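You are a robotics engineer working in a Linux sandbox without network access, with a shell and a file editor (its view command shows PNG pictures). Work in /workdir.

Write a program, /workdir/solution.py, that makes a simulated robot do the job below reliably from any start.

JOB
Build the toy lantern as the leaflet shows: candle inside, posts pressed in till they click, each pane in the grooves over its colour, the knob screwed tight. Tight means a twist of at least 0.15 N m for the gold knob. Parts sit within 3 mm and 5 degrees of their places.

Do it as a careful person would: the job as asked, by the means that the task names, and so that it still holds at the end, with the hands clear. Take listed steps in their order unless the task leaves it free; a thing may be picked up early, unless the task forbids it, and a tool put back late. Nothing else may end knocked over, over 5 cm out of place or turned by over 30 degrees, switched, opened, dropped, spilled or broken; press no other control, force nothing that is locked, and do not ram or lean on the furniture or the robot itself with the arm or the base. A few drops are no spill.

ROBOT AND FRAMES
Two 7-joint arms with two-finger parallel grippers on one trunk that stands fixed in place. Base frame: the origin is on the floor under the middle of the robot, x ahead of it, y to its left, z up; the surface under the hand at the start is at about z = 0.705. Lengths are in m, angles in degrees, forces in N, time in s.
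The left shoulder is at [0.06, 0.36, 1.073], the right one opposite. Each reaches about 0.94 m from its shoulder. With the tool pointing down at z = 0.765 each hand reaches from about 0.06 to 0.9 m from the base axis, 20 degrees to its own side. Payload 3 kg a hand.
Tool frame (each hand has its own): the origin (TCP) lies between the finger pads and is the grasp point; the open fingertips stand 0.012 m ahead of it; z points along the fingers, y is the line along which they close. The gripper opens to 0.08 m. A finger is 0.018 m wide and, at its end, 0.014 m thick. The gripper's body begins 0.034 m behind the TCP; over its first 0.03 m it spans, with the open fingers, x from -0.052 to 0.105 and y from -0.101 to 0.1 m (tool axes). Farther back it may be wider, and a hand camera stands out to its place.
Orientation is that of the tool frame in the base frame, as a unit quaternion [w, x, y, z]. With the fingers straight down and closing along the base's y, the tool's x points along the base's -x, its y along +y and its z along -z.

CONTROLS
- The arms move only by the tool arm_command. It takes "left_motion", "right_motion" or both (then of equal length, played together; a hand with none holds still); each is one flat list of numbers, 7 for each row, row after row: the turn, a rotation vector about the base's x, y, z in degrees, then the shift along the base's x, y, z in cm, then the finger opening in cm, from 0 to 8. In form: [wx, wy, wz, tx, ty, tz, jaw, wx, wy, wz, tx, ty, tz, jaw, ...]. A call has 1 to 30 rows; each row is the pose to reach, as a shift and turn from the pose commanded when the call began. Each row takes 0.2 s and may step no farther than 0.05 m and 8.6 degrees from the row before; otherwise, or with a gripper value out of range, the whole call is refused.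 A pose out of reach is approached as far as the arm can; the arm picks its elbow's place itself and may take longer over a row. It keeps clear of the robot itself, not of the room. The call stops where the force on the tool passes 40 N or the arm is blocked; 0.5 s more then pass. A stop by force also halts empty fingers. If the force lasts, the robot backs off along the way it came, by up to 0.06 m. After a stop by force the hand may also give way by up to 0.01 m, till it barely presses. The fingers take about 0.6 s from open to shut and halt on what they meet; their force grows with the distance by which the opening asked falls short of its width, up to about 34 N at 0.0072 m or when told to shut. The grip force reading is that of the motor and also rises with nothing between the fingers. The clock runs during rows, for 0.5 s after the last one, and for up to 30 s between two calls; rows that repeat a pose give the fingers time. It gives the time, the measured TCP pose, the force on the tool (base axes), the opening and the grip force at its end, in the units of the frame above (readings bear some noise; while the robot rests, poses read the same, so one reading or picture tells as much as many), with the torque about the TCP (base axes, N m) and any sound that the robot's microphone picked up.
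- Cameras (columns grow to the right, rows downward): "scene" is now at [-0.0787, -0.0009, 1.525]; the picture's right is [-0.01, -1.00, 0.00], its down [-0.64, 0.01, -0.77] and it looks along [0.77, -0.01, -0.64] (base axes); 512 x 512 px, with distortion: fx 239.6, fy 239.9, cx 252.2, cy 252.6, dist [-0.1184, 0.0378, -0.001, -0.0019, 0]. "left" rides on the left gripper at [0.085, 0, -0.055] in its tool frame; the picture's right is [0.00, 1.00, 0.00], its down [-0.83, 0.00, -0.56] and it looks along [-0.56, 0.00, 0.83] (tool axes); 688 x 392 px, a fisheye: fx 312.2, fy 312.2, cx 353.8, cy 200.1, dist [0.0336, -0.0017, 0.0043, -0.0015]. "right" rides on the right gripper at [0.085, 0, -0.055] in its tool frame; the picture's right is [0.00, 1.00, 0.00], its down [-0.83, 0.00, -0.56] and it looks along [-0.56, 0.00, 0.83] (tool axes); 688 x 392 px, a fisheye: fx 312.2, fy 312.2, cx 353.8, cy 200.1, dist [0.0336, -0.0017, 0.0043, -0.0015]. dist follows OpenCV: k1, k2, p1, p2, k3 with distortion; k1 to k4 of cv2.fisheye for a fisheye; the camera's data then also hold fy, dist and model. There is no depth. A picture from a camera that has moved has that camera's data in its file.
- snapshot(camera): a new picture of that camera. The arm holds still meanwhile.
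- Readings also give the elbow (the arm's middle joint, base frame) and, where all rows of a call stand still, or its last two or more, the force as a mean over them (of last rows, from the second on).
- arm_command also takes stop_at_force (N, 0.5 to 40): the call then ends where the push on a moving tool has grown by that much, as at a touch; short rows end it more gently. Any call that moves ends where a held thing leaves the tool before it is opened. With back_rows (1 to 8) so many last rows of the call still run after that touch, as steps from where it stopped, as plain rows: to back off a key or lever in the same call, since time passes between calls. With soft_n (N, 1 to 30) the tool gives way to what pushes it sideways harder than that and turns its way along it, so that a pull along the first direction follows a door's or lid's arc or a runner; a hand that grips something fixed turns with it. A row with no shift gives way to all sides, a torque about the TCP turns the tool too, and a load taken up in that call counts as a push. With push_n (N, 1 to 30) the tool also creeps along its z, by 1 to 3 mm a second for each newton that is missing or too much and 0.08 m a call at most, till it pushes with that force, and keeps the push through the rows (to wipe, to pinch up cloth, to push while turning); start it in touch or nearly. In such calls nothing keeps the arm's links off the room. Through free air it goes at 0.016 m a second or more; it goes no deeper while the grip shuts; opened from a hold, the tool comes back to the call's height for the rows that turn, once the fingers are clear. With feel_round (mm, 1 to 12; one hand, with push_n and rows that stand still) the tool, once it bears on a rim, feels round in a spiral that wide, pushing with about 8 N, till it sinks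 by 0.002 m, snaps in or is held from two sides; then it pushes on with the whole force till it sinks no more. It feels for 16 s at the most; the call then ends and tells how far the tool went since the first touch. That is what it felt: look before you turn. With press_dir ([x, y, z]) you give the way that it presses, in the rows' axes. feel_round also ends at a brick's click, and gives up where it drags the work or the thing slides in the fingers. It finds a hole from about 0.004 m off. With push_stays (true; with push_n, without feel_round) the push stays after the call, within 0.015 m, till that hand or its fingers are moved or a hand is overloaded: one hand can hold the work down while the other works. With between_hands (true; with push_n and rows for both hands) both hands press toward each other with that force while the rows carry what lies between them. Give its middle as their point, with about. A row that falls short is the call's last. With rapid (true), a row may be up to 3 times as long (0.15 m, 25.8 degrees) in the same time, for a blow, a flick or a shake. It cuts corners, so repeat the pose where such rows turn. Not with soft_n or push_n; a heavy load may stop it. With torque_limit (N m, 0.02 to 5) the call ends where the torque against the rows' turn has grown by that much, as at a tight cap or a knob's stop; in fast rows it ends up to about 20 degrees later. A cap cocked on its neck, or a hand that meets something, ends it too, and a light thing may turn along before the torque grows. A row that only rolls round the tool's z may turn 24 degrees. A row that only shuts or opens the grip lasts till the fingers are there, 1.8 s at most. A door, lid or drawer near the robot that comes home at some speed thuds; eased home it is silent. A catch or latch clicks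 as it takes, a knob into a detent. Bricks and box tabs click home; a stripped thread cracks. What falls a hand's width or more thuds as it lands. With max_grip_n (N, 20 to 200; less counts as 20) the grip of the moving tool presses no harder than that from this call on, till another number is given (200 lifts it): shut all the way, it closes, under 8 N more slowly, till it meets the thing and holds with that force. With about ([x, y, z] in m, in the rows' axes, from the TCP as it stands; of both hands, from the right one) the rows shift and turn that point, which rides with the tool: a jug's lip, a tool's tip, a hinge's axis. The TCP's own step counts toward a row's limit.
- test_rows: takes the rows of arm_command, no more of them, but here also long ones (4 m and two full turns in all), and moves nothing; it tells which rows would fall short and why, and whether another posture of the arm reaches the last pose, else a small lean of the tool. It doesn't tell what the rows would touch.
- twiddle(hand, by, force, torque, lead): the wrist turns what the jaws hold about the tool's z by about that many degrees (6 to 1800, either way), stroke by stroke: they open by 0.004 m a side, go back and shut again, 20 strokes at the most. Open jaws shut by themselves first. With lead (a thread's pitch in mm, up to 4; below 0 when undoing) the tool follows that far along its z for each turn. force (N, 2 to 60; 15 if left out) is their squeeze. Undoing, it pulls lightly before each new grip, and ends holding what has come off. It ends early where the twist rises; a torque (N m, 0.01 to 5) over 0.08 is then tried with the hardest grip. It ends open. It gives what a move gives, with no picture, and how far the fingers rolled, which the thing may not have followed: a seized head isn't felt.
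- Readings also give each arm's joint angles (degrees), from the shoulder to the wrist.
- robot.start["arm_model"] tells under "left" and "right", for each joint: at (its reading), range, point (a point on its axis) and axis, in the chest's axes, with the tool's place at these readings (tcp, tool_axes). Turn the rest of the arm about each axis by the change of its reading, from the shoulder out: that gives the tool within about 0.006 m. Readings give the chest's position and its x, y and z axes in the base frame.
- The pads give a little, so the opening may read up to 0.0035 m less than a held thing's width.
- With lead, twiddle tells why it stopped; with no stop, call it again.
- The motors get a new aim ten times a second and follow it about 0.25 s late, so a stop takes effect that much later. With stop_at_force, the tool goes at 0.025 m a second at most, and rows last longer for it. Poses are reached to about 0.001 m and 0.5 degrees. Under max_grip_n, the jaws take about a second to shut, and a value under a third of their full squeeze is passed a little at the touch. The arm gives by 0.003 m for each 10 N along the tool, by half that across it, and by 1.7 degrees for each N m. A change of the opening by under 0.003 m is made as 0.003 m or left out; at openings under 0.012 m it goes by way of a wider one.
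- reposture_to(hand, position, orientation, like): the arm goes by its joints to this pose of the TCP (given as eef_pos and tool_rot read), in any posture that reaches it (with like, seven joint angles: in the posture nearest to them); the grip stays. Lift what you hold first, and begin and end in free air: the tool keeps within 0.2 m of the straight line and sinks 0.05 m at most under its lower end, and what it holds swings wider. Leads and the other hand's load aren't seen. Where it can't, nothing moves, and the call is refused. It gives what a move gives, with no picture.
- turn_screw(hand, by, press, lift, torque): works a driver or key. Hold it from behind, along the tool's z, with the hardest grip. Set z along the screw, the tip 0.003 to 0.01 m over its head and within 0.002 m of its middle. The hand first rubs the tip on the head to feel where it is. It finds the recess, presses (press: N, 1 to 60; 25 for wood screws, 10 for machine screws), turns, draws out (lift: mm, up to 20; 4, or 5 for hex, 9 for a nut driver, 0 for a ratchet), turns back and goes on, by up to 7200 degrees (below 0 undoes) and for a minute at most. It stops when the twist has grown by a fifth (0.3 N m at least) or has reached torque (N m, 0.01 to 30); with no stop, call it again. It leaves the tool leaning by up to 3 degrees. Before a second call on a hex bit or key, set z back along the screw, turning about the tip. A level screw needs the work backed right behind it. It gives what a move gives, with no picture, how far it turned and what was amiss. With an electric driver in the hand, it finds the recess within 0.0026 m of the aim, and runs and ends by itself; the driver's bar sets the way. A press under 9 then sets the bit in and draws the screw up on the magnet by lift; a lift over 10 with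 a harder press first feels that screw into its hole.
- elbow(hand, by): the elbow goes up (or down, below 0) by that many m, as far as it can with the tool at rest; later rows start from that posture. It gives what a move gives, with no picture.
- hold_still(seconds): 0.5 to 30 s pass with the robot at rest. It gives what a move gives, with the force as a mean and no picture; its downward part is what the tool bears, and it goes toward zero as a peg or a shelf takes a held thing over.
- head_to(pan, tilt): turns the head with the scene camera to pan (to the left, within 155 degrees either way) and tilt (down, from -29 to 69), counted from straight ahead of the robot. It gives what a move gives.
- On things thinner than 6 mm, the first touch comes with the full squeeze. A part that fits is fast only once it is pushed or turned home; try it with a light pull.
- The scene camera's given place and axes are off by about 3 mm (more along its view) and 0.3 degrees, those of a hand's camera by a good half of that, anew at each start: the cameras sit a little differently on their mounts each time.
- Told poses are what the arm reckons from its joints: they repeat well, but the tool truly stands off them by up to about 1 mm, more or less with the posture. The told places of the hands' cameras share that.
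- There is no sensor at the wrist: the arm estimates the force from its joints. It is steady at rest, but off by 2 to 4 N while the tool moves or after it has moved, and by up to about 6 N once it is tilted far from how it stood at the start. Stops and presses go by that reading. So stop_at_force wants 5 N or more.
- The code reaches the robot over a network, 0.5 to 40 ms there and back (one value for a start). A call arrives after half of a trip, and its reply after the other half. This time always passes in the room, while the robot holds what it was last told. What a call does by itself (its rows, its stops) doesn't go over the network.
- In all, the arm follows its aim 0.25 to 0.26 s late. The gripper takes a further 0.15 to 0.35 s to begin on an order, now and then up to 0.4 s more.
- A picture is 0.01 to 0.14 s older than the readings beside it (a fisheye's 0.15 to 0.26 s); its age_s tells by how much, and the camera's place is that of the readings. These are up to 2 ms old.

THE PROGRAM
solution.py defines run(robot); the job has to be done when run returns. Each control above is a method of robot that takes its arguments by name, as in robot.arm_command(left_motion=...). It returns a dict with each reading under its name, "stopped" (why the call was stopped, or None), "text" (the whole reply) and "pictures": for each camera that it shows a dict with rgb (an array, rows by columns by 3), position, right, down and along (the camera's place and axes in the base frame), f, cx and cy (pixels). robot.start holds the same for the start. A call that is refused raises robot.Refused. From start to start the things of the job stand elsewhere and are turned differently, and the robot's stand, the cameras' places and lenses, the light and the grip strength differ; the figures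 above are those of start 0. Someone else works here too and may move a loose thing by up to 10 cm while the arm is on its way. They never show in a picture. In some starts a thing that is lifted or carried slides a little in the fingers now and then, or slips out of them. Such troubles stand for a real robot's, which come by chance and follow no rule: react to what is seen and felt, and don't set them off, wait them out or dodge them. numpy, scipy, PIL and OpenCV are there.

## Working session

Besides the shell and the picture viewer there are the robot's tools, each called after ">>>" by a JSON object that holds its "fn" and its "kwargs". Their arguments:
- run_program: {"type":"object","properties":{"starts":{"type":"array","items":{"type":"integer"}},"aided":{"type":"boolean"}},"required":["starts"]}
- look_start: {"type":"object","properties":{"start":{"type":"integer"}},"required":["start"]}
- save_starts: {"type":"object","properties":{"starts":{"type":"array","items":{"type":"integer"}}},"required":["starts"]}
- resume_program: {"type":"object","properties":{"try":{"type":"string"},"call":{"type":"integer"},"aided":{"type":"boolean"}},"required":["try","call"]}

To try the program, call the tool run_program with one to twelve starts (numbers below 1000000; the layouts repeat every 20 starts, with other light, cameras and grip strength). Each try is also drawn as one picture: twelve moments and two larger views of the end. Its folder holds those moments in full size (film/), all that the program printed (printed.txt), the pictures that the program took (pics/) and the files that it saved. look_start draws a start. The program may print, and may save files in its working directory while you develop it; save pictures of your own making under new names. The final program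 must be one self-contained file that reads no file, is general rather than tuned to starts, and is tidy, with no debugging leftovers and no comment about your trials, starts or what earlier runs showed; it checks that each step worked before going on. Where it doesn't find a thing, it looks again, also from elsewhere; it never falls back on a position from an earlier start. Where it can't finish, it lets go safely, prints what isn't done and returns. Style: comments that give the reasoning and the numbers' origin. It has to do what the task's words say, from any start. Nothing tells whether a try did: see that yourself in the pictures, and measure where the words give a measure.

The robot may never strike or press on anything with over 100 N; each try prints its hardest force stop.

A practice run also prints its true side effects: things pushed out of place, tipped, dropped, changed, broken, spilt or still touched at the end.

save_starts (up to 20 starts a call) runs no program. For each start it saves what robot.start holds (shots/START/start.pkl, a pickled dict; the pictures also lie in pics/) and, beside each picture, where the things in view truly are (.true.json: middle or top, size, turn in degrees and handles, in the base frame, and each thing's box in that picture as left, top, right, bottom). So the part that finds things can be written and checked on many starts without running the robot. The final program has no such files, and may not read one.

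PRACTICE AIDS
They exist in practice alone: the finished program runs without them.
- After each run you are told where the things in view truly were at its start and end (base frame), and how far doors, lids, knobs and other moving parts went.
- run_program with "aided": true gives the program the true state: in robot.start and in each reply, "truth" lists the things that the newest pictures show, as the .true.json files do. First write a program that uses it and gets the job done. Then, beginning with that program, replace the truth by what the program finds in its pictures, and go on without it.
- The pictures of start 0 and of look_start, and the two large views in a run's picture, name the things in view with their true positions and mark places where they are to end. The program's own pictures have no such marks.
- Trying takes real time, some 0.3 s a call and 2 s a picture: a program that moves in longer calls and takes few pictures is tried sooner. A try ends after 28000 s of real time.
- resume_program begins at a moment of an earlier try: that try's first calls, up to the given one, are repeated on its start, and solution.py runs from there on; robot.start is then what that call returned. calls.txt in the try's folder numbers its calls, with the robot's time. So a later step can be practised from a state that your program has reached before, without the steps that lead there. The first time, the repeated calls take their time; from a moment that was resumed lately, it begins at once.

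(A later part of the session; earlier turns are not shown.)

```bash
cd /workdir && cat src/d_scene.py
```

```text
# ---------------------------------------------------------------- what stands where

class Part:
    """A loose part, standing or as it has fallen."""

    def __init__(self, kind, place):
        self.kind, self.place = kind, place

    def upright(self):
        return tilt_of(self.place) < 8  # a pane leans by up to 4 degrees in its rack

    def heights(self):
        return carry(self.place, self.kind.points)[:, 2]

    def grasps(self):
        """Every way of taking it with the tool no more than 50 degrees off the vertical.

        A post or pane that has toppled is taken across its foot, the camera toward that end, and
        handed on to the other hand. A pane has the same print both ways up, so either end will do."""
        kind = self.kind
        heights = (kind.grasp, 27 * MM) if kind is CANDLE else (kind.grasp,)  # the fingertips over a rim or its ring
        leans = range(-30, 31, 15) if self.upright() else range(-60, 61, 5)
        ways = [(yaw, lean, height) for yaw in range(0, 360, kind.period or 15) for height in heights
                for lean in leans if abs(lean) <= kind.lean]
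        if kind in (POST, *PANES):
            across = [(yaw, -lean, height * MM) for yaw in range(0, 360, 90) for lean in (90, 105, 75)
                      for height in (36, 26, 44, 16) if lean > 80 or height < 30]  # out of the other hand's way
            if kind is POST:
                ways += across + [(*way, True) for way in across if way[1] == -90]
            else:
                ways += across + [(yaw, 180 + lean, kind.top - height) for yaw, lean, height in across]
        return [grasp for grasp in (Grasp(self, *way) for way in ways) if tilt_of(self.place @ grasp.on_part) > 130]


class Grasp:
    """A way of holding a part: the tool's turn about the part's axis, its lean against that axis
    (degrees), and the TCP's height on it. A shallow one has only the fingertips on a lying post."""

    def __init__(self, part, yaw, lean, height, shallow=False):
        self.part, self.kind, self.lean, self.height, self.shallow = part, part.kind, lean, height, shallow
        self.handed_on = abs(lean) > 60
        self.by_edges = part.kind in PANES and yaw % 180 == 90
        self.width = 73 * MM if self.by_edges else part.kind.width
        self.opening = min(self.width + (18 if part.upright() else 10) * MM, 0.08)
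        short = 0  # of the part's axis
        if shallow:
            short = 17 * MM  # 4 mm down its side, which is 2 mm over a tray's rim
        elif self.handed_on and part.kind in PANES and not self.by_edges:
            short = 19 * MM  # so that the pane's edge clears the gripper
        self.on_part = tool_at(height * UP + turn(z=yaw)[:, 0] * np.sign(lean) * short, yaw, lean)

    def tool(self):
        """The tool's pose, raised where a fingertip's corner would hang too low."""
        tool = self.part.place @ self.on_part
        if self.part.upright():
            floor, wide = tool[2, 3] - 12 * MM, 0
        else:
            floor, wide = max(self.part.heights().min(), TABLE_Z) + 2 * MM, self.opening / 2 + 14 * MM
        lowest = carry(tool, [(9 * MM * a, wide * b, 12 * MM) for a, b in CORNERS])[:, 2].min()
        return drawn(tool, tool[2, 3] + max(floor - lowest, 0))


class Press:
    """The shut fingers, upright and at this yaw, set down on the middle of a part."""

    width = opening = 0.0

    def __init__(self, part, yaw):
        self.part, self.kind, self.yaw = part, part.kind, yaw

    def tool(self):
        line = carry(self.part.place, self.kind.middle[:3, 3]) + np.arange(80)[:, None] * MM * UP
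        inside = np.min([piece.distance(carry(inverse(self.part.place), line)) for piece in self.kind.shape], axis=0) < MM
        return tool_at(line[inside][-1] + 12 * MM * UP, self.yaw)


def upended(kind, place):
    """A post's or pane's pose with its ends changed over."""
    return place @ kind.middle @ pose(rotation=turn(y=180)) @ inverse(kind.middle)


def on_floor(kind, place):
    """Whether a part at this pose stands on the table, a tray or its rack."""
    return Part(kind, place).upright() and min(abs(place[2, 3] - z) for z in kind.floors) < 5 * MM


def laid_flat(kind, place):
    """The poses near this one at which the part lies flat on the table or in a tray, its y axis up."""
    along = unit(place[:3, 2] * [1, 1, 0])
    middle = pose((place @ kind.middle)[:3, 3], np.column_stack([np.cross(UP, along), UP, along]))
    return [at_height(middle, z + kind.points[:, 1].max()) @ inverse(kind.middle) for z in (TABLE_Z, TRAY_Z)]


def slack(kind, shift, degrees, standing):
    """A spread for fit. A standing part may be shifted and turned, and a pane leans in its rack;
    one that has dropped may lie anyhow."""
    if standing:
        return shift, shift, 0.5, 2 * (kind in PANES), 0, degrees * (kind.period > 0)
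    return shift, shift, shift, degrees, degrees, degrees * (kind.period > 0)


def refine(kind, guess, views, others=()):
    """Fit a part on each floor that it may stand or lie on or, where that fails, free to lift and tilt.

    A post is so slim that its turn may be far off: where it fits badly, other turns are tried.
    One that lies rests on a side."""
    lying = tilt_of(guess) > 60

    def best_of(guesses, spread, reaches):
        best = guess, 0
        for yaw in (0, -30, 30) if kind is POST and not lying else (0,):
            for each in guesses if best[1] < 0.8 else ():
                place, share = fit(kind.shape, each @ pose(rotation=turn(z=yaw)), views, spread, reaches, others)
                if share > best[1] and Part(kind, place).heights().min() > TABLE_Z - 6 * MM:
                    best = place, share
        return best

    if lying:
        resting = best_of(laid_flat(kind, guess), (8, 0.5, 8, 0, 8, 0), (12, 6, 3, 2))
    else:
        resting = best_of([at_height(guess, z) for z in kind.floors if on_floor(kind, guess)],
                          slack(kind, 8, 12, True), (12, 6, 3, 2))
    if resting[1] > (0.8 if kind.period else 0.6):  # glossy round parts fit less well
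        return resting
    spread = (8, 8, 8, 8, 8, 1) if kind is POST and lying else slack(kind, 8, 8, False)
    free = best_of([guess, shifted(guess, 15 * MM * UP)], spread, (16, 12, 6, 3, 2))
    return free if free[1] > resting[1] + 0.1 else resting


def stubs_fit(place, views):
    """How strong the edges are where a post at this pose has its bare wooden pin and tenon."""
    total = 0
    for view, piece in itertools.product(views, POST.shape[1:]):
        points, pixels, normal = outline(view, piece, place, 1.0)
        keep = view.within(pixels) & ~view.hidden(carry(place, points), [(POST.shape[0], place)], "black")
        colours = sample(view.rgb, pixels[:, None] + np.array([-1.2, 1.2])[:, None] * normal[:, None])
        total += np.linalg.norm(colours[:, 0] - colours[:, 1], axis=1)[keep].sum()
    return total


def showing(views, shape, place):
    """The views that have most of the shape in sight."""
    corners = carry(place, np.concatenate([piece.points for piece in shape if piece.colour]))
    return [view for view in views
            if np.mean(view.within(view.project(corners)) & ~view.hidden(corners, ())) > 0.7]


def agreement(kind, place, views):
    """How well a part fits in the two views that suit it best.

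    A true part fits in every view; the toys and the leaflet's drawings fit in one at most."""
    spread = slack(kind, 4, 6, True) if on_floor(kind, place) else slack(kind, 2, 2, False)
    shares = sorted(fit(kind.shape, place, [view], spread, (6, 3, 2))[1] for view in showing(views, kind.shape, place))
    return np.mean([0.4, *shares][-2:])


def confirm(kind, guesses, views):
    """The poses that these rough ones lead to, each with how well the part fits there."""
    results = []
    for guess in guesses:
        seen = showing(views, kind.shape, guess)
        if seen:
            place, _ = refine(kind, guess, seen)
            if kind is POST and tilt_of(place) > 60:
                place = max(place, upended(kind, place), key=lambda each: stubs_fit(each, seen))
            # The freer a fit was to turn and lift the shape, the better it has to be.
            flat = any(alike(place, each, 2 * MM, 1) for each in laid_flat(kind, place))
            results.append((place, agreement(kind, place, seen) - (0 if on_floor(kind, place) else 0.04 if flat else 0.1)))
    return results


def among(kind, place, places):
    return any(alike(place @ kind.middle, other @ kind.middle, 25 * MM) for other in places)


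def best_places(kind, results, least):
    """The places that fit better than this, best first, each thing once."""
    places = []
    for place, share in sorted(results, key=lambda each: -each[1]):
        if share > least and not among(kind, place, places):
            places.append(place)
    return places


def pane_kind(place, views):
    """A pane's colour is the one that covers most of it; the other is its print."""
    points = carry(place, MM * np.array([(x, 0, z) for x in range(-33, 34, 6) for z in range(30, 97, 6)]))
    red = sum((sample(view.mask("red"), view.project(points)[None])
               - sample(view.mask("yellow"), view.project(points)[None])).sum()
              for view in showing(views, RED_PANE.shape, place) or views)
    return RED_PANE if red > 0 else YELLOW_PANE


def row_pose(places, along):
    """The pose on the table of a full row of four parts (60 mm apart) along the x or y axis, or None."""
    if len(places) == 4:
        points = np.array(sorted((place[:2, 3] for place in places), key=lambda point: point[along]))
        if np.allclose(np.linalg.norm(np.diff(points, axis=0), axis=1), 0.06, atol=0.008):
            x, y = points[-1] - points[0]
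            return pose([*points.mean(axis=0), TABLE_Z], turn(z=np.degrees(np.arctan2(y, x)) - 90 * along))
    return None


def square_up(posts, earlier):
    """Posts stand square in their rack, 60 mm apart: the row tells their turn better than each alone."""
    for part, old in itertools.product(posts, earlier):
        if apart(part.place, old.place) < 8 * MM:
            part.place = pose(part.place[:3, 3], old.place[:3, :3])
    for one, other in sorted(itertools.combinations(posts, 2), key=lambda two: apart(two[0].place, two[1].place)):
        if abs(wrap(apart(one.place, other.place), 0.06)) < 5 * MM:
            x, y = (one.place - other.place)[:2, 3]
            for part in (one, other):
                part.place = pose(part.place[:3, 3], turn(z=np.degrees(np.arctan2(y, x))))


class Scene:
    """The lantern as far as it is built, the loose parts and the trays."""

    def __init__(self):
        self.base = None
        self.todo, self.built = list(STEPS), []
        self.lantern = list(BASE.shape)  # in the base's own frame
        self.loose = []
        self.trays, self.leaflet = {}, []
        self.first_views, self.first_parts = [], []  # the table before anything was touched

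    def next_step(self):
        """The leaflet's next step. The panes' order is free, so a fallen one waits till the rack is empty."""
        standing = [part.kind for part in self.loose if part.upright()]
        if self.todo[0][0] in PANES:
            return next((step for step in self.todo if step[0] in PANES and step[0] in standing), self.todo[0])
        return self.todo[0]

    def add(self, kind, place):
        self.todo = [step for step in self.todo if step[1] is not place]
        self.built.append((kind, place))
        self.lantern += moved(kind.shape, place)

    def things(self, but=None):
        """Every piece that stands on the table, as (piece, pose)."""
        return [*placed(self.lantern, self.base), *sum(self.trays.values(), []),
                *[each for part in self.loose if part is not but for each in placed(part.kind.shape, part.place)]]

    def relief(self, part=None, more=()):
        """The heights round a loose part, without that part, or else round the lantern."""
        return Relief([*self.things(but=part), *self.leaflet, *more], (part.place if part else self.base)[:3, 3])

    def top(self):
        if self.base is None:
            return RACK_Z + POST.top
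        return max(carry(place, piece.points)[:, 2].max() for piece, place in self.things())

    def near(self, place, but=None):
        """The pieces close enough to hide a part at this place or to blend with it."""
        return [(piece, at) for piece, at in self.things(but)
                if np.linalg.norm(carry(at, piece.points.mean(axis=0))[:2] - place[:2, 3]) < 0.17]

    def find_lantern(self, views):
        """Look for the lantern all over the table: by its fields, or by its roof once that hides them."""
        roofed = ROOF in [kind for kind, _ in self.built]
        kind = Kind("lantern", moved(ROOF.shape, seat(0, 0, 100)), 90, BASE.floors) if roofed else BASE
        rotations = [turn(z=yaw) for yaw in range(0, kind.period, 10)]
        best, last = 0.5, [] if self.base is None else [self.base]
        for guess in last + candidates(kind.shape, views, BASE_Z, rotations, 5):
            seen = showing(views, kind.shape, guess)
            if roofed:  # red panes and the round roof blur its outline
                guess, _ = max((fit(kind.shape, guess @ pose(rotation=turn(z=yaw)), seen, (20, 20, 0.5, 0, 0, 15), (30, 20, 12, 6))
                                for yaw in (0, -30, 30)), key=lambda each: each[1])
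            # Of the turns that look alike, the one nearest to the last keeps the seats' order.
            yaws = yaw_of(guess) + np.arange(0, 360, kind.period)
            for yaw in sorted(yaws, key=lambda each: abs(wrap(each - sum(map(yaw_of, last))))):
                place, share = fit(self.lantern, pose(guess[:3, 3], turn(z=yaw)), seen, (8, 8, 0.5, 0, 0, 8))
                if share > best + 0.02:
                    best, found = share, place
        if best > 0.5:
            self.base = found
        return best > 0.5

    def fallen_guesses(self, kind, views, standing):
        """Rough poses at which a part of this shape may have come to rest after a fall."""
        if kind in (ROOF, ROUND_ROOF):  # too broad to topple
            return []
        if not kind.period:
            rotations = [turn(z=yaw) @ turn(x=90) for yaw in range(0, 360, 10)]
            return candidates(kind.shape, views, TRAY_Z + kind.points[:, 1].max(), rotations, 20)
        places = tumbled(kind.shape[0], views, self.first_views, placed(self.lantern, self.base), 25)
        places = [min(place, upended(kind, place), key=tilt_of) for place in places]
        if kind is POST:  # most likely it rests on one of its sides
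            return [place @ pose(rotation=turn(z=-np.degrees(np.arctan2(*place[2, :2])))) for place in places]
        # A pane on its long edge in the rack differs too little from the one that stood there.
        return places + [place @ pose([-49 * MM, 0, 36.5 * MM], turn(y=90)) for place in standing]

    def sift(self, kind, guesses, views):
        """The places, with their fit, where these guesses lead to what can be a part.

        A thing that fitted as well before anything was touched, where no part stood, is a toy, a shadow
        or a drawing."""
        first = [part.place for part in self.first_parts if part.kind in kind.twins]
        built = [self.base @ place for each, place in self.built if each in kind.twins]
        return [(place, share) for place, share in confirm(kind, guesses, views)
                if share > 0.5 and not among(kind, place, built)
                and (among(kind, place, first) or agreement(kind, place, self.first_views) < share - 0.1)]

    def find_kind(self, kind, views):
        """As many parts of this shape as are still needed. Fallen ones are sought where too few are seen to stand."""
        count = sum(each in kind.twins for each, _ in self.todo)
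        rotations = [turn(z=yaw) for yaw in range(0, max(kind.period, 1), 10)]
        results = self.sift(kind, candidates(kind.shape, views, np.mean(kind.floors), rotations, 20), views)
        standing = best_places(kind, results, 0)
        if self.first_views and len(best_places(kind, results, 0.85)) < count:
            results += self.sift(kind, self.fallen_guesses(kind, views, standing), views)
        places = best_places(kind, results, 0.62 if kind.period else 0.72)[:count]  # a circle is easily matched
        if count == 4 and not self.first_views:  # four in a row are in their rack, even if one is hard to see
            along, tray_shape = (1, POST_TRAY) if kind is POST else (0, PANE_TRAY)
            rows = [four for four in itertools.combinations(standing, 4) if row_pose(four, along) is not None]
            if rows:
                places, self.trays[along] = rows[0], placed(tray_shape, row_pose(rows[0], along))
        return [Part(pane_kind(place, views) if kind in PANES else kind, place) for place in places]

    def racked_posts(self):
        return [part for part in self.loose if part.kind is POST and on_floor(POST, part.place)]

    def find_parts(self, views):
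        """Look for all parts that are not built in yet. Tells whether they and both trays are found."""
        earlier = self.racked_posts()
        kinds = dict.fromkeys(kind.twins[0] for kind, _ in self.todo)
        self.loose = [part for kind in kinds for part in self.find_kind(kind, views)]
        square_up(self.racked_posts(), earlier)
        return len(self.trays) == 2 and Counter(part.kind for part in self.loose) == Counter(kind for kind, _ in self.todo)

    def find_leaflet(self, views):
        """Look for the leaflet behind the posts, so that the hands can keep clear of it."""
        guesses = [pose([part.place[0, 3] + 0.14, part.place[1, 3], TABLE_Z], turn(z=yaw))
                   for part in self.racked_posts() for yaw in (-10, 0, 10)]
        place, share = max((fit(LEAFLET, guess, views, (40, 40, 0, 0, 0, 10), (30, 20, 12, 6, 3)) for guess in guesses),
                           key=lambda each: each[1], default=(None, 0))
        self.leaflet = placed(LEAFLET, place) if share > 0.25 else []

    def remember(self, views):
        """Keep how the untouched table looks, to tell later what has changed."""
        self.first_views, self.first_parts = views, [Part(part.kind, part.place) for part in self.loose]
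```

```bash
cd /workdir && sed -n 1,300p src/e_job.py
```

```text
# ---------------------------------------------------------------- the job

SURVEY = ((0.46, 0.12), (0.66, 0.12), (0.66, 0.42), (0.46, 0.42))  # mirrored for the right hand
SURVEY_Z = 1.02  # over the leaflet, the tallest thing within reach
PITCH, TURNS = 1.25 * MM, 6  # the knob's thread: 7.5 mm from where it takes to the seat
SCREW_GRASP = 16 * MM  # high on the knob: fingertips that slide down past its lower edge can catch there
SETTLE = 3  # rows at rest before a picture, which is up to 0.26 s older than the readings
HAND_OVER = 400  # the trouble of passing a part from hand to hand: as much as a lean of 35 degrees
LOW_ELBOW = 1.10  # at about shoulder height the elbow has swung far out, and goes on to sink to the table
SLIDE = 31 * MM  # room kept under a carried part, which may slide down the pads this far before it drops


class Job:
    def __init__(self, robot):
        self.hands = [Hand(robot, "left"), Hand(robot, "right")]
        self.scene = Scene()
        self.turned = 0  # how far the knob has run down its thread, in degrees

    # ------------------------------------------------------------ getting about

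    def cruise(self, hand, tool):
        """The TCP's height at which the hand, turned like this, and its part clear everything."""
        depth = 18 * MM - (hand_points(0.08, 0.08) @ tool[2, :3]).min()
        if hand.holds:
            points = carry(hand.grip, hand.holds.kind.points)
            depth = max(depth, SLIDE + 5 * MM - (points @ tool[2, :3]).min())
        return self.scene.top() + depth

    def fly(self, hand, target, rest=0):
        """Up, across and down, if the arm can. Tells whether it got there."""
        z = max(self.cruise(hand, hand.now), self.cruise(hand, target))
        corners = [at_height(each, z) for each in (hand.now, target) if each[2, 3] < z - MM]
        return hand.reaches(*corners, target) and hand.go(*corners, target, rest=rest)

    def park(self, hand, aside=0.42, height=SURVEY_Z):
        """Take the hand to its own side. An arm that is stuck, or whose elbow has sagged, goes by its joints."""
        spot = tool_at([0.46, aside * hand.side, height], 0, 15)
        if not self.fly(hand, spot) or hand.elbow[2] < LOW_ELBOW:
            hand.go(at_height(hand.now, height))
            hand.reposture(spot)
        return alike(hand.now, spot, 0.02)

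    def travel(self, hand, target, rest=SETTLE):
        """Fly to the target with the other hand out of the way."""
        other = self.hands[hand is self.hands[0]]
        aside = max(0.42, target[1, 3] * other.side + 0.32)
        clear = other.holds or (other.now[1, 3] * other.side > aside - 0.04 and other.now[2, 3] > SURVEY_Z - 0.03)
        if not clear and not self.park(other, aside):
            raise FellShort(other)
        if hand.elbow[2] > LOW_ELBOW and self.fly(hand, target, rest):
            return
        if not (self.park(hand) and self.fly(hand, target, rest)):  # the way may be open from there
            hand.avoid(target)
            raise FellShort(hand)

    # ------------------------------------------------------------ looking

    def pictures(self, hand, tools):
        """A view from each of these poses that the hand can reach."""
        views = []
        for tool in tools:
            with contextlib.suppress(FellShort):
                self.travel(hand, tool)
                views.append(hand.look())
        return views

    def survey(self, attempt=0):
        """Pictures of the whole table by every empty hand, as (hand, view), each attempt from other places."""
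        ahead, aside = ((0, 0), (-0.04, -0.16), (0.06, -0.08))[attempt % 3]
        views = []
        for hand in sorted(self.hands[::-1], key=lambda each: not each.holds):
            if hand.holds:
                self.park(hand)
            else:
                hand.jaw = 0.08
                tools = [tool_at([x + ahead, (y + aside) * hand.side, SURVEY_Z], 0, 15) for x, y in SURVEY]
                views += [(hand, view) for view in self.pictures(hand, tools)]
        return views

    def find_lantern(self):
        """Survey the table, from other places if need be, till the lantern is found."""
        for attempt in range(3):
            views = self.survey(attempt)
            if self.scene.find_lantern([view for _, view in views]):
                return views
        raise GiveUp("the lantern's base is not to be seen")

    def look_again(self, attempt=0):
        views = [view for _, view in self.survey(attempt)]
        self.scene.find_lantern(views)
        self.scene.find_parts(views)

    def begin(self):
        """Find the base, measure on it how each camera sits, then find the parts."""
        views = self.find_lantern()
        for hand in self.hands[::-1]:
            for _ in range(3):
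                close = self.pictures(hand, [tool_at(self.scene.base[:3, 3] + 0.14 * UP, yaw * hand.side)
                                             for yaw in (0, 45, -45)])
                base, share = calibrate(hand, close, self.scene.base) if len(close) > 1 else (None, 0)
                if share > 0.7:
                    self.scene.base = base
                    break
                hand.mount = np.zeros(6)
                views = self.find_lantern()
            else:
                raise GiveUp("the cameras could not be checked on the base")
        for hand, view in views:
            view.set_mount(hand.mount)
        views = [view for _, view in views]
        for attempt in (1, 2, None):
            if self.scene.find_parts(views) or attempt is None:
                break
            views += [view for _, view in self.survey(attempt)]
        self.scene.find_leaflet(views)
        self.scene.remember(views)

    def see_lantern(self, view, shape, shift, others=()):
        """Update the lantern's pose from a picture. Tells whether it is there."""
        scene = self.scene
        guess = pose([*scene.base[:2, 3], BASE_Z], turn(z=yaw_of(scene.base)))
        base, share = fit(shape, guess, [view], (shift, shift, 1, 0.1, 0.1, shift / 2),
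                          (12, 6, 3, 2) if shift > 2 else (4, 2), others)
        if share > 0.45:  # it stands on the table: a fit that rises further has followed a roof that is off its pins
            scene.base = at_height(base, min(base[2, 3], BASE_Z + 1.5 * MM))
        return share > 0.45

    def see_grip(self, hand, view):
        """Check how the part lies in the fingers, held upright: its weight may have drawn it down the pads."""
        part, others = hand.holds.part, self.scene.near(hand.now)
        frame = pose(view.tool[:3, 3], turn(z=hand.yaw(view.tool)))  # y along the closing line, z up
        shape = moved(part.kind.shape, inverse(frame) @ view.tool @ hand.grip)
        if part.kind in PANES:  # seen edge on, it shows only how it leans sideways
            found, _ = fit(shape, frame, [view], (0.3, 0.2, 0.4, 0.3, 0.2, 0.5), (4, 2), others)
        else:
            spread = np.array([1.2, 0.4, 1, 0.3, 0.5, part.kind.period > 0])
            found, share = fit(shape, frame, [view], spread, (6, 3, 2), others)
            spread += [0, 0, 5, 0, 0, 0] if part.upright() else [3, 0, 5, 0, 5, 0]  # one that lay was carried askew
            slid, slid_share = fit(shape, frame, [view], spread, (24, 12, 6, 3, 2), others)
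            if slid_share > share + 0.04:
                found = slid
        hand.grip = inverse(view.tool) @ found @ inverse(frame) @ view.tool @ hand.grip

    # ------------------------------------------------------------ picking

    def fetch(self, kind, place):
        """Take a part of this kind out of its rack or off the table, and return the hand that holds it."""
        misses = 0
        for attempt in range(12):
            parts = [part for part in self.scene.loose if part.kind is kind]
            hand, grasp = self.choose_grasp(parts, place)
            planned = grasp and grasp.tool()
            with contextlib.suppress(FellShort):  # the next choice avoids that pose
                if parts and (not grasp or misses == 2):
                    misses = 0
                    self.drag_clear(parts[attempt % len(parts)], place)
                elif grasp and self.sight(hand, grasp):
                    if not alike(planned, grasp.tool(), 12 * MM, 10) or \
                            trouble(hand, grasp.tool(), grasp, self.scene.relief(grasp.part)) >= TOO_MUCH:
                        continue  # it stands otherwise than it seemed to from afar
                    if not self.grip(hand, grasp):
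                        misses += 1
                    elif holder := self.lift(hand, place):
                        return holder
                self.look_again(attempt)
        raise GiveUp(f"no {kind.name} could be found and picked up")

    def lift(self, hand, place):
        """Raise the part just gripped. Returns the hand that then holds it upright, or None if it was put back."""
        self.scene.loose.remove(hand.holds.part)
        hand.rise(24 * MM)
        holder = self.hand_on(hand, place) if hand.holds.handed_on else hand
        if not holder:
            self.put_back(hand)
        return holder

    def drag_clear(self, part, place):
        """Press on a part that the fingers can't get round, and draw it to where they can."""
        scene = self.scene
        relief = scene.relief(part)
        presses = [Press(part, yaw) for yaw in range(0, 360, 30)]
        cost, hand, press = min(((trouble(hand, press.tool(), press, relief) + hand.intruding(press.tool()), hand, press)
                                 for hand in self.hands for press in presses), key=lambda each: each[0])
        if cost >= TOO_MUCH or not self.sight(hand, press):
            return
        scene.loose.remove(part)
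        points = np.concatenate([carry(part.place, part.kind.cloud()) + 3 * MM * UP, carry(press.tool(), hand_points(0, 0))])
        # Between the trays' corners there is surely table; beyond them may be its edge, or the toys.
        spot = press.tool()[:2, 3]
        known = np.array([spot, *(corner[:2] for piece, at in sum(scene.trays.values(), []) for corner in carry(at, piece.points))])
        ends = [Part(part.kind, shifted(part.place, way)) for way in relief.open_ways(points)
                if np.all((known.min(axis=0) - MM < spot + way[:2]) & (spot + way[:2] < known.max(axis=0) + MM))]
        if ends:
            _, grasp = self.choose_grasp(ends, place)
            end, start = grasp.part if grasp else ends[len(ends) // 2], hand.now[2, 3]
            hand.sink(shifted(press.tool(), -5 * MM * UP))
            hand.play([hand.now] * 3, push_n=7)
            hand.go(shifted(hand.now, (end.place - part.place)[:3, 3]), step=4 * MM, push_n=7)
            hand.go(at_height(hand.now, start), step=8 * MM)

    def choose_seat(self, hand, grasp, grip, place, relief):
        """Of the part's turns that look alike in its place, the one easiest for the hand, after its trouble."""
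        kind = grasp.kind
        liked = hand.middle + 110 if kind is KNOB else None  # with room for a first stroke
        seats = [place @ pose(rotation=turn(z=yaw)) for yaw in range(0, 360, kind.period or 15)]
        tools = [shifted(self.scene.base @ each @ inverse(grip), kind.short * UP) for each in seats]
        return min(((trouble(hand, tool, grasp, relief, liked), each) for tool, each in zip(tools, seats)),
                   key=lambda each: each[0])

    def choose_grasp(self, parts, place):
        """The empty hand and its grasp on one of the parts that are easiest, both where that is and where it goes.

        Both are None if there is no room for the fingers round any of the parts."""
        at_lantern, seat_trouble = self.scene.relief(), {}
        busy = [(box(None, *each), hand.now) for hand in self.hands if hand.holds for each in hand_boxes(hand.width, hand.width)]
        choices = [(TOO_MUCH, None, None)]
        for part in parts:
            relief = self.scene.relief(part, busy)
            for hand, grasp in itertools.product([hand for hand in self.hands if not hand.holds], part.grasps()):
                tool, key = grasp.tool(), (hand, part.upright(), grasp.lean, grasp.height)
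                if key not in seat_trouble:
                    seat_trouble[key] = HAND_OVER if grasp.handed_on else \
                        self.choose_seat(hand, grasp, inverse(tool) @ part.place, place, at_lantern)[0]
                choices.append((trouble(hand, tool, grasp, relief) + hand.intruding(tool) + seat_trouble[key]
                                + HAND_OVER * grasp.shallow, hand, grasp))
        return min(choices, key=lambda each: each[0])[1:]

    def sight(self, hand, grasp):
        """Look at the part from aside, then from just over it till two looks agree. False if it is gone."""
        part, kind, tool = grasp.part, grasp.kind, grasp.tool()
        hand.jaw = grasp.opening
        if not (kind is POST and part.upright()):  # a standing post shows its turn best face on
            tool = pose(tool[:3, 3], turn(z=np.copysign(35, hand.middle - hand.yaw(tool))) @ tool[:3, :3])
        self.travel(hand, hand.eased(backed(tool, self.cruise(hand, tool) + 15 * MM)))
        views = []
        for _ in range(4):
            before, others = part.place, self.scene.near(part.place, but=part)
            views = [*views[-1:], hand.look()]
            found, _ = refine(kind, before, views, others)
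            if fit(kind.shape, found, views[-1:], slack(kind, 0.7, 1, on_floor(kind, found)), (3, 2), others)[1] < 0.5:
                return False
            part.place = found
            if len(views) > 1 and alike(before, found, 5.5 * MM, 6):
                return True
            over = drawn(grasp.tool(), part.heights().max() + 27 * MM)  # fingertips clear of it
            above = at_height(over, max(hand.now[2, 3], over[2, 3]))
            if not (hand.reaches(above, over, grasp.tool()) and hand.go(above) and hand.sink(over, 12, rest=SETTLE)):
                hand.avoid(over)
                raise FellShort(hand)
        return False

    def grip(self, hand, grasp):
        """Sink onto the part under the hand and shut the fingers. False if they miss it."""
        tool, start = grasp.tool(), hand.now[2, 3]
        hand.go(drawn(tool, start - 5 * MM), rest=1)
        # With little to take hold of, the fingers go on till they touch the table or a rim.
        hand.sink(drawn(tool, tool[2, 3] - 5 * MM * (grasp.by_edges or grasp.shallow)), 8, rest=1)
        if hand.now[2, 3] < tool[2, 3] + 3 * MM:
            hand.set_jaw(0)
        if hand.jaw > 0 or abs(hand.width - grasp.width) > 3 * MM:
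            hand.set_jaw(grasp.opening)
            hand.go(drawn(hand.now, start), step=0.01)
            hand.avoid(tool, 0.01)
            return False
        # The pads centre the part between them and turn its flats their way.
        held = inverse(hand.now) @ grasp.part.place
        nominal = inverse(tool) @ grasp.part.place
        swing = turn_of(held[:3, :3] @ nominal[:3, :3].T)[1]
        slide = (held @ inverse(nominal))[:3, 3] * [1, 0, 1]
        hand.holds, hand.grip = grasp, pose(slide, turn(y=swing)) @ nominal
        return True

    def hand_on(self, giver, place):
        """Hold a toppled part upright before the robot, and take it from above with the other hand.

        Returns that hand, or None if it didn't get the part."""
        kind, toppled = giver.holds.kind, giver.holds.part
        if giver.grip[0, 2] > 0:  # a pane's end that is nearer the camera becomes its foot
            giver.grip, toppled.place = upended(kind, giver.grip), upended(kind, toppled.place)
        level = pose([0.55, 0, 0], giver.grip[:3, :3].T)  # both arms reach there with room at their joints
        level = pose(level[:3, 3], turn(z=-110 * giver.side - giver.yaw(level)) @ level[:3, :3])
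        with contextlib.suppress(FellShort):
            self.travel(giver, at_height(level, self.cruise(giver, level)))
            part = Part(kind, giver.now @ giver.grip)
            taker, grasp = self.choose_grasp([part], place)
            if not grasp:
                return None
            taker.jaw = grasp.opening
            over = at_height(grasp.tool(), part.heights().max() + 32 * MM)
            aside = pose(over[:3, 3] + 30 * MM * UP, turn(z=-30 * taker.side * (kind in PANES)) @ over[:3, :3])
            self.park(taker, height=aside[2, 3])
            views = self.pictures(taker, [aside, over])
            # The giver's pads hold it square, but it may have swung or slid between them.
            closing = np.abs(giver.grip[1, :3])
            part.place, share = fit(kind.shape, part.place, views, (*(3 - 2 * closing), *(0.3 + 2.7 * closing)),
                                    others=placed(fingers(giver.width), giver.now))
            if len(views) == 2 and share > 0.4 and self.grip(taker, grasp):
                opening, giver.holds = giver.holds.opening, None
```

```bash
cd /workdir && sed -n 301,600p src/e_job.py
```

```text
                giver.set_jaw(opening)
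                giver.go(giver.now @ pose(-0.08 * UP), step=0.02)
                spot = (toppled.place @ kind.middle)[:2, 3]  # free now, should it have to be put back
                part.place = pose([*spot, TABLE_Z - kind.points[:, 2].min()], part.place[:3, :3])
                return taker
            taker.rise(0.06)
        return None

    def put_back(self, hand):
        """Set the part down where it was taken, so that it stands straight again."""
        part = hand.holds.part
        tool = part.place @ inverse(hand.grip)
        self.travel(hand, shifted(tool, (SLIDE + 20 * MM) * UP))
        hand.sink(shifted(tool, -2 * MM * UP), 8)
        self.let_go(hand)
        self.scene.loose.append(part)

    def let_go(self, hand):
        """Open in two steps, so as not to flick the part, and draw the fingers off it."""
        grasp, hand.holds = hand.holds, None
        hand.set_jaw(min(hand.width + 5 * MM, 0.08))
        hand.set_jaw(grasp.opening)
        hand.rise(max(grasp.kind.top - grasp.kind.grasp, 0) + 22 * MM, rest=SETTLE)

    # ------------------------------------------------------------ putting in

    def aim(self, hand, place):
        """Bring the part over its seat, measuring the lantern and the grip on the way.

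        Returns the tool's pose with the part seated, or None if it can't get there as it is held."""
        kind, scene = hand.holds.kind, self.scene
        broad = kind is ROOF  # it hides what lies under it, so it is held aside at first
        for _ in range(5):
            cost, chosen = self.choose_seat(hand, hand.holds, hand.grip, place, scene.relief())
            if cost == np.inf:
                break

            def seated():
                return scene.base @ chosen @ inverse(hand.grip)

            high = backed(seated(), self.cruise(hand, seated()))
            aside = high[:3, 1] * np.sign(-high[:3, 1] @ hand.outward(high))
            views = self.pictures(hand, [hand.eased(shifted(high, 0.16 * broad * aside))])
            if not views:
                hand.avoid(high)
                continue
            self.see_grip(hand, views[0])
            if not self.see_lantern(views[0], scene.lantern, 6, hand.load()):
                self.find_lantern()
                continue
            hover = shifted(seated(), (kind.entry + SLIDE) * UP)
            above = at_height(hover, max(hover[2, 3], hand.now[2, 3]))
            if not (hand.reaches(above, seated()) and hand.go(above, hover, rest=SETTLE)):
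                hand.avoid(hover)
                continue
            view = hand.look()
            self.see_grip(hand, view)
            if broad or self.see_lantern(view, scene.lantern, 2, hand.load()):
                return seated()
        return None

    def enter(self, hand, seated):
        """Start the part into its hole or grooves or onto the rod, feeling for it if it is blocked."""
        kind, rim = hand.holds.kind, seated[2, 3] + hand.holds.kind.entry
        hand.clicked, self.turned = False, 0
        over = at_height(seated, rim + 2.5 * MM)
        # The joints settle up to 0.5 mm off, so the aim is mended just over the rim.
        free = hand.sink(over, 8, rest=2) and (apart(hand.now, over) < 0.4 * MM or hand.sink(over, rest=2))
        if free:
            hand.sink(at_height(seated, rim - min(kind.entry + 3 * MM, 14 * MM)))
        touch = hand.now[2, 3]
        if touch > rim + 6 * MM:  # it has slid in the fingers, and feeling round would only twist it there
            return False
        entered = rim - (2 if kind is KNOB else 3) * MM  # the knob's thread stops it 3.5 mm down the rod
        if touch > entered and not hand.clicked:
            hand.play([hand.now] * 3, push_n=8, feel_round=3)
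        return hand.clicked or hand.now[2, 3] <= max(entered, touch - 2.8 * MM)

    def press_home(self, hand, seated):
        """Take a part that has entered the rest of the way down. Tells whether it may be let go."""
        kind = hand.holds.kind
        if kind is KNOB:
            self.start_thread(hand, seated)
            return True
        end = seated[2, 3] + (kind.short or -3 * MM)
        if hand.now[2, 3] > end + 5 * MM and not hand.clicked:
            hand.sink(at_height(hand.now, end), 8)
        if kind is POST:
            for force in (12, 20, 30, 38):
                if not hand.clicked:
                    hand.play([hand.now] * 8, push_n=force)
            return hand.clicked
        if hand.now[2, 3] > end + 5 * MM:
            hand.play([hand.now] * 10, push_n=10)
        return kind not in PANES or hand.now[2, 3] < end + kind.entry / 2  # else it may have missed a groove

    def holds_fast(self, hand, seated):
        """Draw the part back by 6 mm. If the lantern comes along with a post, or the roof with the knob,
        the part is in after all and is set down again."""
        kind, scene = hand.holds.kind, self.scene
        if kind is KNOB:
            self.start_thread(hand, seated)
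        start = hand.now
        hand.unload()
        hand.go(shifted(start, 6 * MM * UP), step=4 * MM, rest=SETTLE)
        if kind not in (POST, KNOB):
            return False
        shape = scene.lantern if kind is POST else moved(ROOF.shape, seat(0, 0, 100))
        found, share = fit(shape, shifted(scene.base, 3 * MM * UP), [hand.look()], (2, 2, 4, 1, 1, 15), others=hand.load())
        if (found @ inverse(scene.base) @ start)[2, 3] - start[2, 3] < 3 * MM and share > 0.4:
            return False
        hand.sink(shifted(start, -2 * MM * UP))
        return True

    def put_in(self, hand, place):
        """Two tries at getting the part home. If it won't go, it is put back to be taken anew."""
        for _ in range(2):
            seated = self.aim(hand, place)
            if seated is None:
                hand.avoid(hand.holds.tool(), 0.01)
                break
            if (self.enter(hand, seated) and self.press_home(hand, seated)) or self.holds_fast(hand, seated):
                return True
        self.put_back(hand)
        return False

    def take_again(self, kind, place):
        """Grip, with the tool upright, a part that stands at this place in the lantern but isn't home."""
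        scene = self.scene
        part, relief = Part(kind, scene.base @ place), scene.relief()
        hand, grasp = min(((hand, grasp) for hand in self.hands for grasp in part.grasps() if grasp.lean == 0),
                          key=lambda each: trouble(each[0], each[1].tool(), each[1], relief))
        hand.jaw = grasp.opening
        self.travel(hand, at_height(grasp.tool(), part.heights().max() + 32 * MM))
        self.see_lantern(hand.look(), scene.lantern + moved(kind.shape, place), 3)
        part.place = scene.base @ place
        if not self.grip(hand, grasp):
            raise Slipped(hand)
        return hand

    # ------------------------------------------------------------ the knob

    def start_thread(self, hand, seated):
        """Centre the knob on the rod and give it a first 40 degrees."""
        hand.go(at_height(seated, hand.now[2, 3]), push_n=6)
        self.turned -= hand.roll(-40, 8, push_n=6)

    def screw(self, hand):
        """Run the knob down its thread in strokes of the wrist, and tighten it. Tells whether it is tight.

        A push keeps the light lantern from turning along (each newton is good for 0.02 N m) but
        takes from the pads' hold on the knob, so several are tried."""
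        seated = np.array([*hand.now[:2, 3], BASE_Z + STEPS[-1][1][2, 3] + SCREW_GRASP])
        first, level, pushes = len(hand.twists) - 3, None, itertools.cycle((12, 12, 12, 15, 9))
        while self.turned < (TURNS + 2.5) * 360:
            before = hand.yaw(hand.now)
            room, free = before - hand.middle + 145, TURNS * 360 - 25 - self.turned
            tight = False
            if room < 35 or hand.now[2, 3] < seated[2] - 2 * MM:  # no room at the wrist, or the pads have slid down
                self.regrip(hand, seated + max(TURNS - self.turned / 360, 0) * PITCH * UP)
                continue
            if free > 5:
                hand.roll(-min(room, free), push_n=6)
            else:
                level = np.median(hand.twists[first:]) if level is None else level  # while it still ran freely
                tight = self.tighten(hand, level, next(pushes))
            self.turned += max(before - hand.yaw(hand.now), 5)
            if tight and self.turned > TURNS * 360 + 25:
                hand.play([pose(hand.now[:3, 3], turn(z=3) @ hand.now[:3, :3])] * 6, push_n=6)  # take the strain off
                hand.unload()
                return True
        return False

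    def regrip(self, hand, middle):
        """Open, turn the wrist back as far as it goes and take the knob again."""
        hand.unload()
        knob, hand.holds = hand.holds, None
        hand.set_jaw(knob.opening)
        hand.go(tool_at(middle + 3 * MM * UP, hand.yaw(hand.now)))
        hand.roll(hand.middle + 145 - hand.yaw(hand.now))
        hand.go(tool_at(middle, hand.middle + 145))
        hand.holds = knob
        hand.set_jaw(0)

    @staticmethod
    def tighten(hand, level, push):
        """Turn on by 15 degrees, and tell whether the knob holds against the twist asked for.

        Each move shifts the twist's reading by chance, by some 0.08 N m. So a high reading is
        followed by small steps, and the mean of eight must lie 0.21 N m over the free-running
        level: the 0.15 N m asked for and twice the mean's scatter."""
        for count in range(1, 9):
            hand.play([pose(hand.now[:3, 3], turn(z=-(2 if count > 1 else 15) * share) @ hand.now[:3, :3])
                       for share in (0.5, 1, 1)], push_n=push)
            if np.mean(hand.twists[-count:]) - level < 0.09 + 0.12 * count / 8:
                return False
        return True

    # ------------------------------------------------------------ checking

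    def inspect(self, hand, kind, place):
        """How high the part stands over its seat, or None if it isn't there, seen from up to three sides."""
        scene = self.scene
        seat_now = scene.base @ place
        x, y = (seat_now - scene.base)[:2, 3]
        # A pane has been seen edge on so far: it is looked at from across the lantern.
        yaws = np.degrees(np.arctan2(y, x)) + np.array([-40, 40]) if kind in PANES else hand.middle + np.array([0, 90])
        height = max(seat_now[2, 3] + kind.top + 42 * MM, self.cruise(hand, tool_at(UP, 0)))
        liked = (hand.yaw(hand.now) + hand.middle) / 2
        tools = sorted((tool_at([*seat_now[:2, 3], height], yaw) for yaw in yaws), key=lambda each: abs(hand.yaw(each) - liked))
        for tool in [None] * (kind not in PANES) + tools:
            for view in [hand.look()] if tool is None else self.pictures(hand, [tool]):
                self.see_lantern(view, scene.lantern + moved(kind.shape, place), 3)
                want, fits = scene.base @ place, []
                for gap in np.arange(0, kind.entry + MM, 7 * MM):
                    if not fits or fits[0][1] < 0.8:
                        fits.append(fit(kind.shape, shifted(want, gap * UP), [view], (0.5, 0.5, 3, 0.3, 0.3, 0.3),
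                                        others=scene.near(want)))
                found, share = max(fits, key=lambda each: each[1] + 0.1 * (each is fits[0]))
                if share > 0.5 and apart(found, want) < 3 * MM:
                    return found[2, 3] - want[2, 3]
        return None

    def see_home(self, hand, kind, place, done):
        """Check the part that was let go, and press or screw it on if need be. False if it isn't there.

        done: whether the work on it ended well."""
        for spiral in (3, 6, 9, None):
            gap = self.inspect(hand, kind, place)
            if gap is None:
                return kind is POST and hand.clicked
            if done and gap < 2.5 * MM:
                return True
            if not spiral or (kind is KNOB and done):
                break
            hand = self.take_again(kind, shifted(place, max(gap, 0) * UP))
            if kind is KNOB:
                self.turned = min(self.turned, (TURNS + 1.5 - gap / PITCH) * 360)  # the gap is known to 1.5 turns
                done = self.screw(hand)
            else:
                hand.clicked, done = False, True
                hand.play([hand.now] * 3, push_n=10, feel_round=spiral)
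                self.press_home(hand, self.scene.base @ place @ inverse(hand.grip))
                hand.unload()
            self.let_go(hand)
        raise GiveUp(f"the {kind.name} is in its place, but won't go home")

    def build_in(self, kind, place):
        """Fetch a part of this kind and put it into its place, till it is seen to sit there."""
        for _ in range(6):
            try:
                hand = self.fetch(kind, place)
                if not self.put_in(hand, place):
                    continue
                # A leaning hand can't screw: it lets go, and the knob is taken again.
                done = kind is not KNOB or (tilt_of(hand.now) > 178 and self.screw(hand))
                self.let_go(hand)
            except Slipped as slip:
                hand, done = slip.args[0], kind not in (POST, KNOB)
                hand.clicked = False
                hand.set_jaw(min(kind.width + 18 * MM, 0.08))
                if apart(hand.now, self.scene.base @ place) > 30 * MM:  # else it may have dropped into its place
                    self.look_again()
                    continue
            with contextlib.suppress(Slipped):
                if self.see_home(hand, kind, place, done):
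                    self.scene.add(kind, place)
                    return
            self.look_again()
        raise GiveUp(f"the {kind.name} doesn't stay in the fingers or won't go into its place")

    def build(self):
        self.begin()
        while self.scene.todo:
            self.build_in(*self.scene.next_step())

    def clear_away(self):
        """Put down what is still held, and take both hands away."""
        for hand in self.hands:
            with contextlib.suppress(FellShort, Slipped):
                if hand.holds:
                    self.put_back(hand)
            self.park(hand)


def run(robot):
    job = Job(robot)
    try:
        job.build()
        print("The lantern is built and its knob is tight.")
    except (GiveUp, robot.Refused) as reason:
        missing = ", ".join(kind.name for kind, _ in job.scene.todo)
        print(f"Not finished: {reason}. Not built in: {missing}.")
    job.clear_away()
```

```bash
cd /workdir && cat dev/hooks.py && ls runs | tail -15 && ls runs/036_start437 2>/dev/null | head
```

```text
# ======== dev hooks
import time as _time, json as _json, sys as _sys
_log = open('log.txt', 'w')
_state = {'pic': 0, 'calls': -2, 'quiet': 0}
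def LOG(*a):
    _log.write(' '.join(str(x) for x in a) + '\n'); _log.flush()
np.set_printoptions(suppress=True, linewidth=200)
def p6(T):
    R = T[:3, :3] if T[2, 2] > -0.5 else T[:3, :3] @ DOWN
    if abs(T[2, 1]) > .8: R = T[:3, :3] @ turn(x=-90)
    return '[' + ' '.join(f'{x:.1f}' for x in np.r_[T[:3, 3]*1000, turn_of(R @ turn(z=-yaw_of(R)))[:2], yaw_of(R)]) + ']'
_take_in = Hand.take_in
_known = ('t:', 'left_', 'right_', 'left joints', 'right joints', 'chest', 'head pan', 'stop')
_last = {}
_TN = {'candle': 'toy candle', 'post': 'lantern post', 'red pane': 'red picture pane', 'yellow pane': 'yellow picture pane', 'square roof': 'square lantern roof', 'bead': 'green lantern bead', 'round roof': 'round lantern roof', 'knob': 'gold knob'}
def _take(self, reply):
    try:
        return _take_in(self, reply)
    finally:
        if reply is not _last.get(self.name):
            _last[self.name] = reply
            _state['calls'] += 1
            extra = [l for l in reply['text'].split('\n') if l and not l.startswith(_known)]
            tr = ''
            if self.holds and 'truth' in reply:
                c = [o for o in reply['truth'] if o['name'] == _TN[self.holds.kind.name]]
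                if c:
                    o = min(c, key=lambda o: np.linalg.norm(np.array(o['centre']) - self.now[:3, 3]))
                    tr = f"T{np.round(carry(inverse(self.now), o['centre'])*1000).astype(int).tolist()} tilt {o['tilt']}"
            LOG(f"    c{_state['calls']} t{reply['t']:.0f}", self.name[0], p6(self.now), 'F', *reply[self.name+'_ft_force'], 'Tz', reply[self.name+'_torque'][2], 'w', round(self.width*1000, 1), (reply['stopped'] or '').split('; the comm')[0].replace('the force on the tool changed by as much as was asked','TOUCH').replace('stopped in ',''), extra or '', tr, 'E', round(reply[self.name+'_elbow'][2]*100), 'J', *[round(x) for x in reply[self.name+'_joint angles']])
            if 'truth' in reply:
                with open('truth.txt', 'a') as f: f.write(_json.dumps([_state['calls'], [(o['name'], o.get('centre'), o.get('yaw'), o.get('tilt')) for o in reply['truth']]]) + '\n')
Hand.take_in = _take
_reaches = Hand.reaches
def _rc(self, *t):
    test = self.robot.test_rows; box_ = []
    class R:
        Refused = self.robot.Refused
        def test_rows(_, **k): box_.append(test(**k)); return box_[0]
    robot, self.robot = self.robot, R()
    try: r = _reaches(self, *t)
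    finally: self.robot = robot
    _state['calls'] += TESTS_COUNT
    if not r: LOG('   NOREACH', self.name, p6(t[-1]), box_[0]['text'][:230])
    return r
TESTS_COUNT = 1
Hand.reaches = _rc
_rp = Hand.reposture
def _rp2(self, t): LOG('   REPOSTURE', self.name); return _rp(self, t)
Hand.reposture = _rp2
_look = Hand.look
def _lk(self):
    v = _look(self); _state['pic'] += 1; _state['calls'] += 1; v.number = _state['pic']
    with open('views.txt', 'a') as f: f.write(_json.dumps([v.number, self.name, self.width, list(self.mount), _state['calls']]) + '\n')
    return v
Hand.look = _lk
_fit = fit
def fit(shape, guess, views, spread, *a, **k):
    r = _fit(shape, guess, views, spread, *a, **k)
    who = _sys._getframe(1).f_code.co_name
    if not _state['quiet'] and who not in ('calibrate', '<listcomp>', 'refine', 'best_of'):
        LOG('   fit', who, [getattr(v, 'number', 0) for v in views], p6(r[0]), 'd', p6(inverse(guess) @ r[0]), f'{r[1]:.2f}')
        with open('fits.txt', 'a') as f: f.write(_json.dumps([who, [getattr(v, 'number', 0) for v in views], guess.tolist(), r[0].tolist(), r[1]]) + '\n')
    return r
_refine = refine
def refine(kind, guess, views, *a, **k):
    r = _refine(kind, guess, views, *a, **k)
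    if not _state['quiet']: LOG('   refine', kind.name, [v.number for v in views], p6(r[0]), 'd', p6(inverse(guess) @ r[0]), f'{r[1]:.2f}')
    return r
import pickle as _pickle, base64 as _b64
_KINDS = {k.name: k for k in (CANDLE, POST, RED_PANE, YELLOW_PANE, ROOF, BEAD, ROUND_ROOF, KNOB)}
def _dump(job, name):
    s = job.scene
    d = dict(base=s.base, built=[i for i, st in enumerate(STEPS) if not any(st[1] is t[1] for t in s.todo)], loose=[(p.kind.name, p.place) for p in s.loose], trays={k: v[0][1] for k, v in s.trays.items()}, leaflet=[p for _, p in s.leaflet],
             hands=[dict(mount=h.mount, jaw=h.jaw, holds=h.holds and (h.holds.kind.name, h.holds.part.place), grip=h.grip) for h in job.hands])
    with open('states.txt', 'a') as f: f.write(f"{_state['calls']} {name} {_b64.b64encode(_pickle.dumps(d)).decode()}\n")
def _restore(job, text):
    d = _pickle.loads(_b64.b64decode(text)); s = job.scene
    s.first_views = [job.hands[0].look()]
    s.base = d['base']
    for i in (range(d['built']) if isinstance(d['built'], int) else d['built']): s.add(*STEPS[i])
    s.loose = [Part(_KINDS[n], p) for n, p in d['loose']]
    s.remember(s.first_views)
    s.trays = {k: placed((PANE_TRAY, POST_TRAY)[k], v) for k, v in d['trays'].items()}
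    s.leaflet = [(LEAFLET[0], p) for p in d.get('leaflet', [])]
    for h, e in zip(job.hands, d['hands']):
        h.mount, h.jaw, h.holds, h.grip = e['mount'], e['jaw'], e['holds'] and Grasp(Part(_KINDS[e['holds'][0]], e['holds'][1]), 0, 0, _KINDS[e['holds'][0]].grasp), e['grip']
def _wrap(cls, name, quiet=False, after=None):
    f = getattr(cls, name)
    def g(self, *a, **k):
        LOG('>', name, *[getattr(x, 'name', None) or getattr(getattr(x, 'kind', None), 'name', '') for x in a])
        _state['quiet'] += quiet
        if name in ('build_in', 'aim', 'enter', 'screw'): _dump(self, name)
        try: r = f(self, *a, **k)
        finally: _state['quiet'] -= quiet
        if isinstance(r, (bool, np.bool_, float, str)) or after or name == 'inspect': LOG('<', name, round(r*1000, 1) if isinstance(r, float) else r if isinstance(r, (bool, np.bool_, str)) else '', after(self) if after else '')
        return r
    setattr(cls, name, g)
_wrap(Scene, 'find_lantern', True, lambda s: p6(s.base) if s.base is not None else '')
_wrap(Scene, 'find_leaflet', True, lambda s: p6(s.leaflet[0][1]) if s.leaflet else 'NONE')
_wrap(Scene, 'find_parts', True, lambda s: ' '.join(p.kind.name + p6(p.place) + ('' if p.upright() else 'FALLEN') for p in s.loose) + f' trays {len(s.trays)}')
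for _n in [n for n, v in vars(Job).items() if callable(v) and not n.startswith('_') and not isinstance(v, staticmethod) and n not in ('cruise', 'travel', 'fly', 'park', 'see_lantern', 'see_grip', 'tighten', 'pictures', 'choose_grasp', 'choose_seat', 'put_in', 'look_again', 'start_thread')]:
    _wrap(Job, _n)
_calibrate = calibrate
def calibrate(hand, *a):
    r = _calibrate(hand, *a); LOG('   calibrated', hand.name, p6(r[0]), round(r[1], 2), np.round(hand.mount * [1e3, 1e3, 1e3, 1, 1, 1], 2)); return r
035_start410
035_start417
035_start419
036_start420
036_start425
036_start428
036_start431
036_start432
036_start433
036_start434
036_start435
036_start436
036_start437
036_start438
036_start447
calls.txt
film
film.png
fits.txt
log.txt
pics
printed.txt
solution.py
states.txt
truth.txt
```

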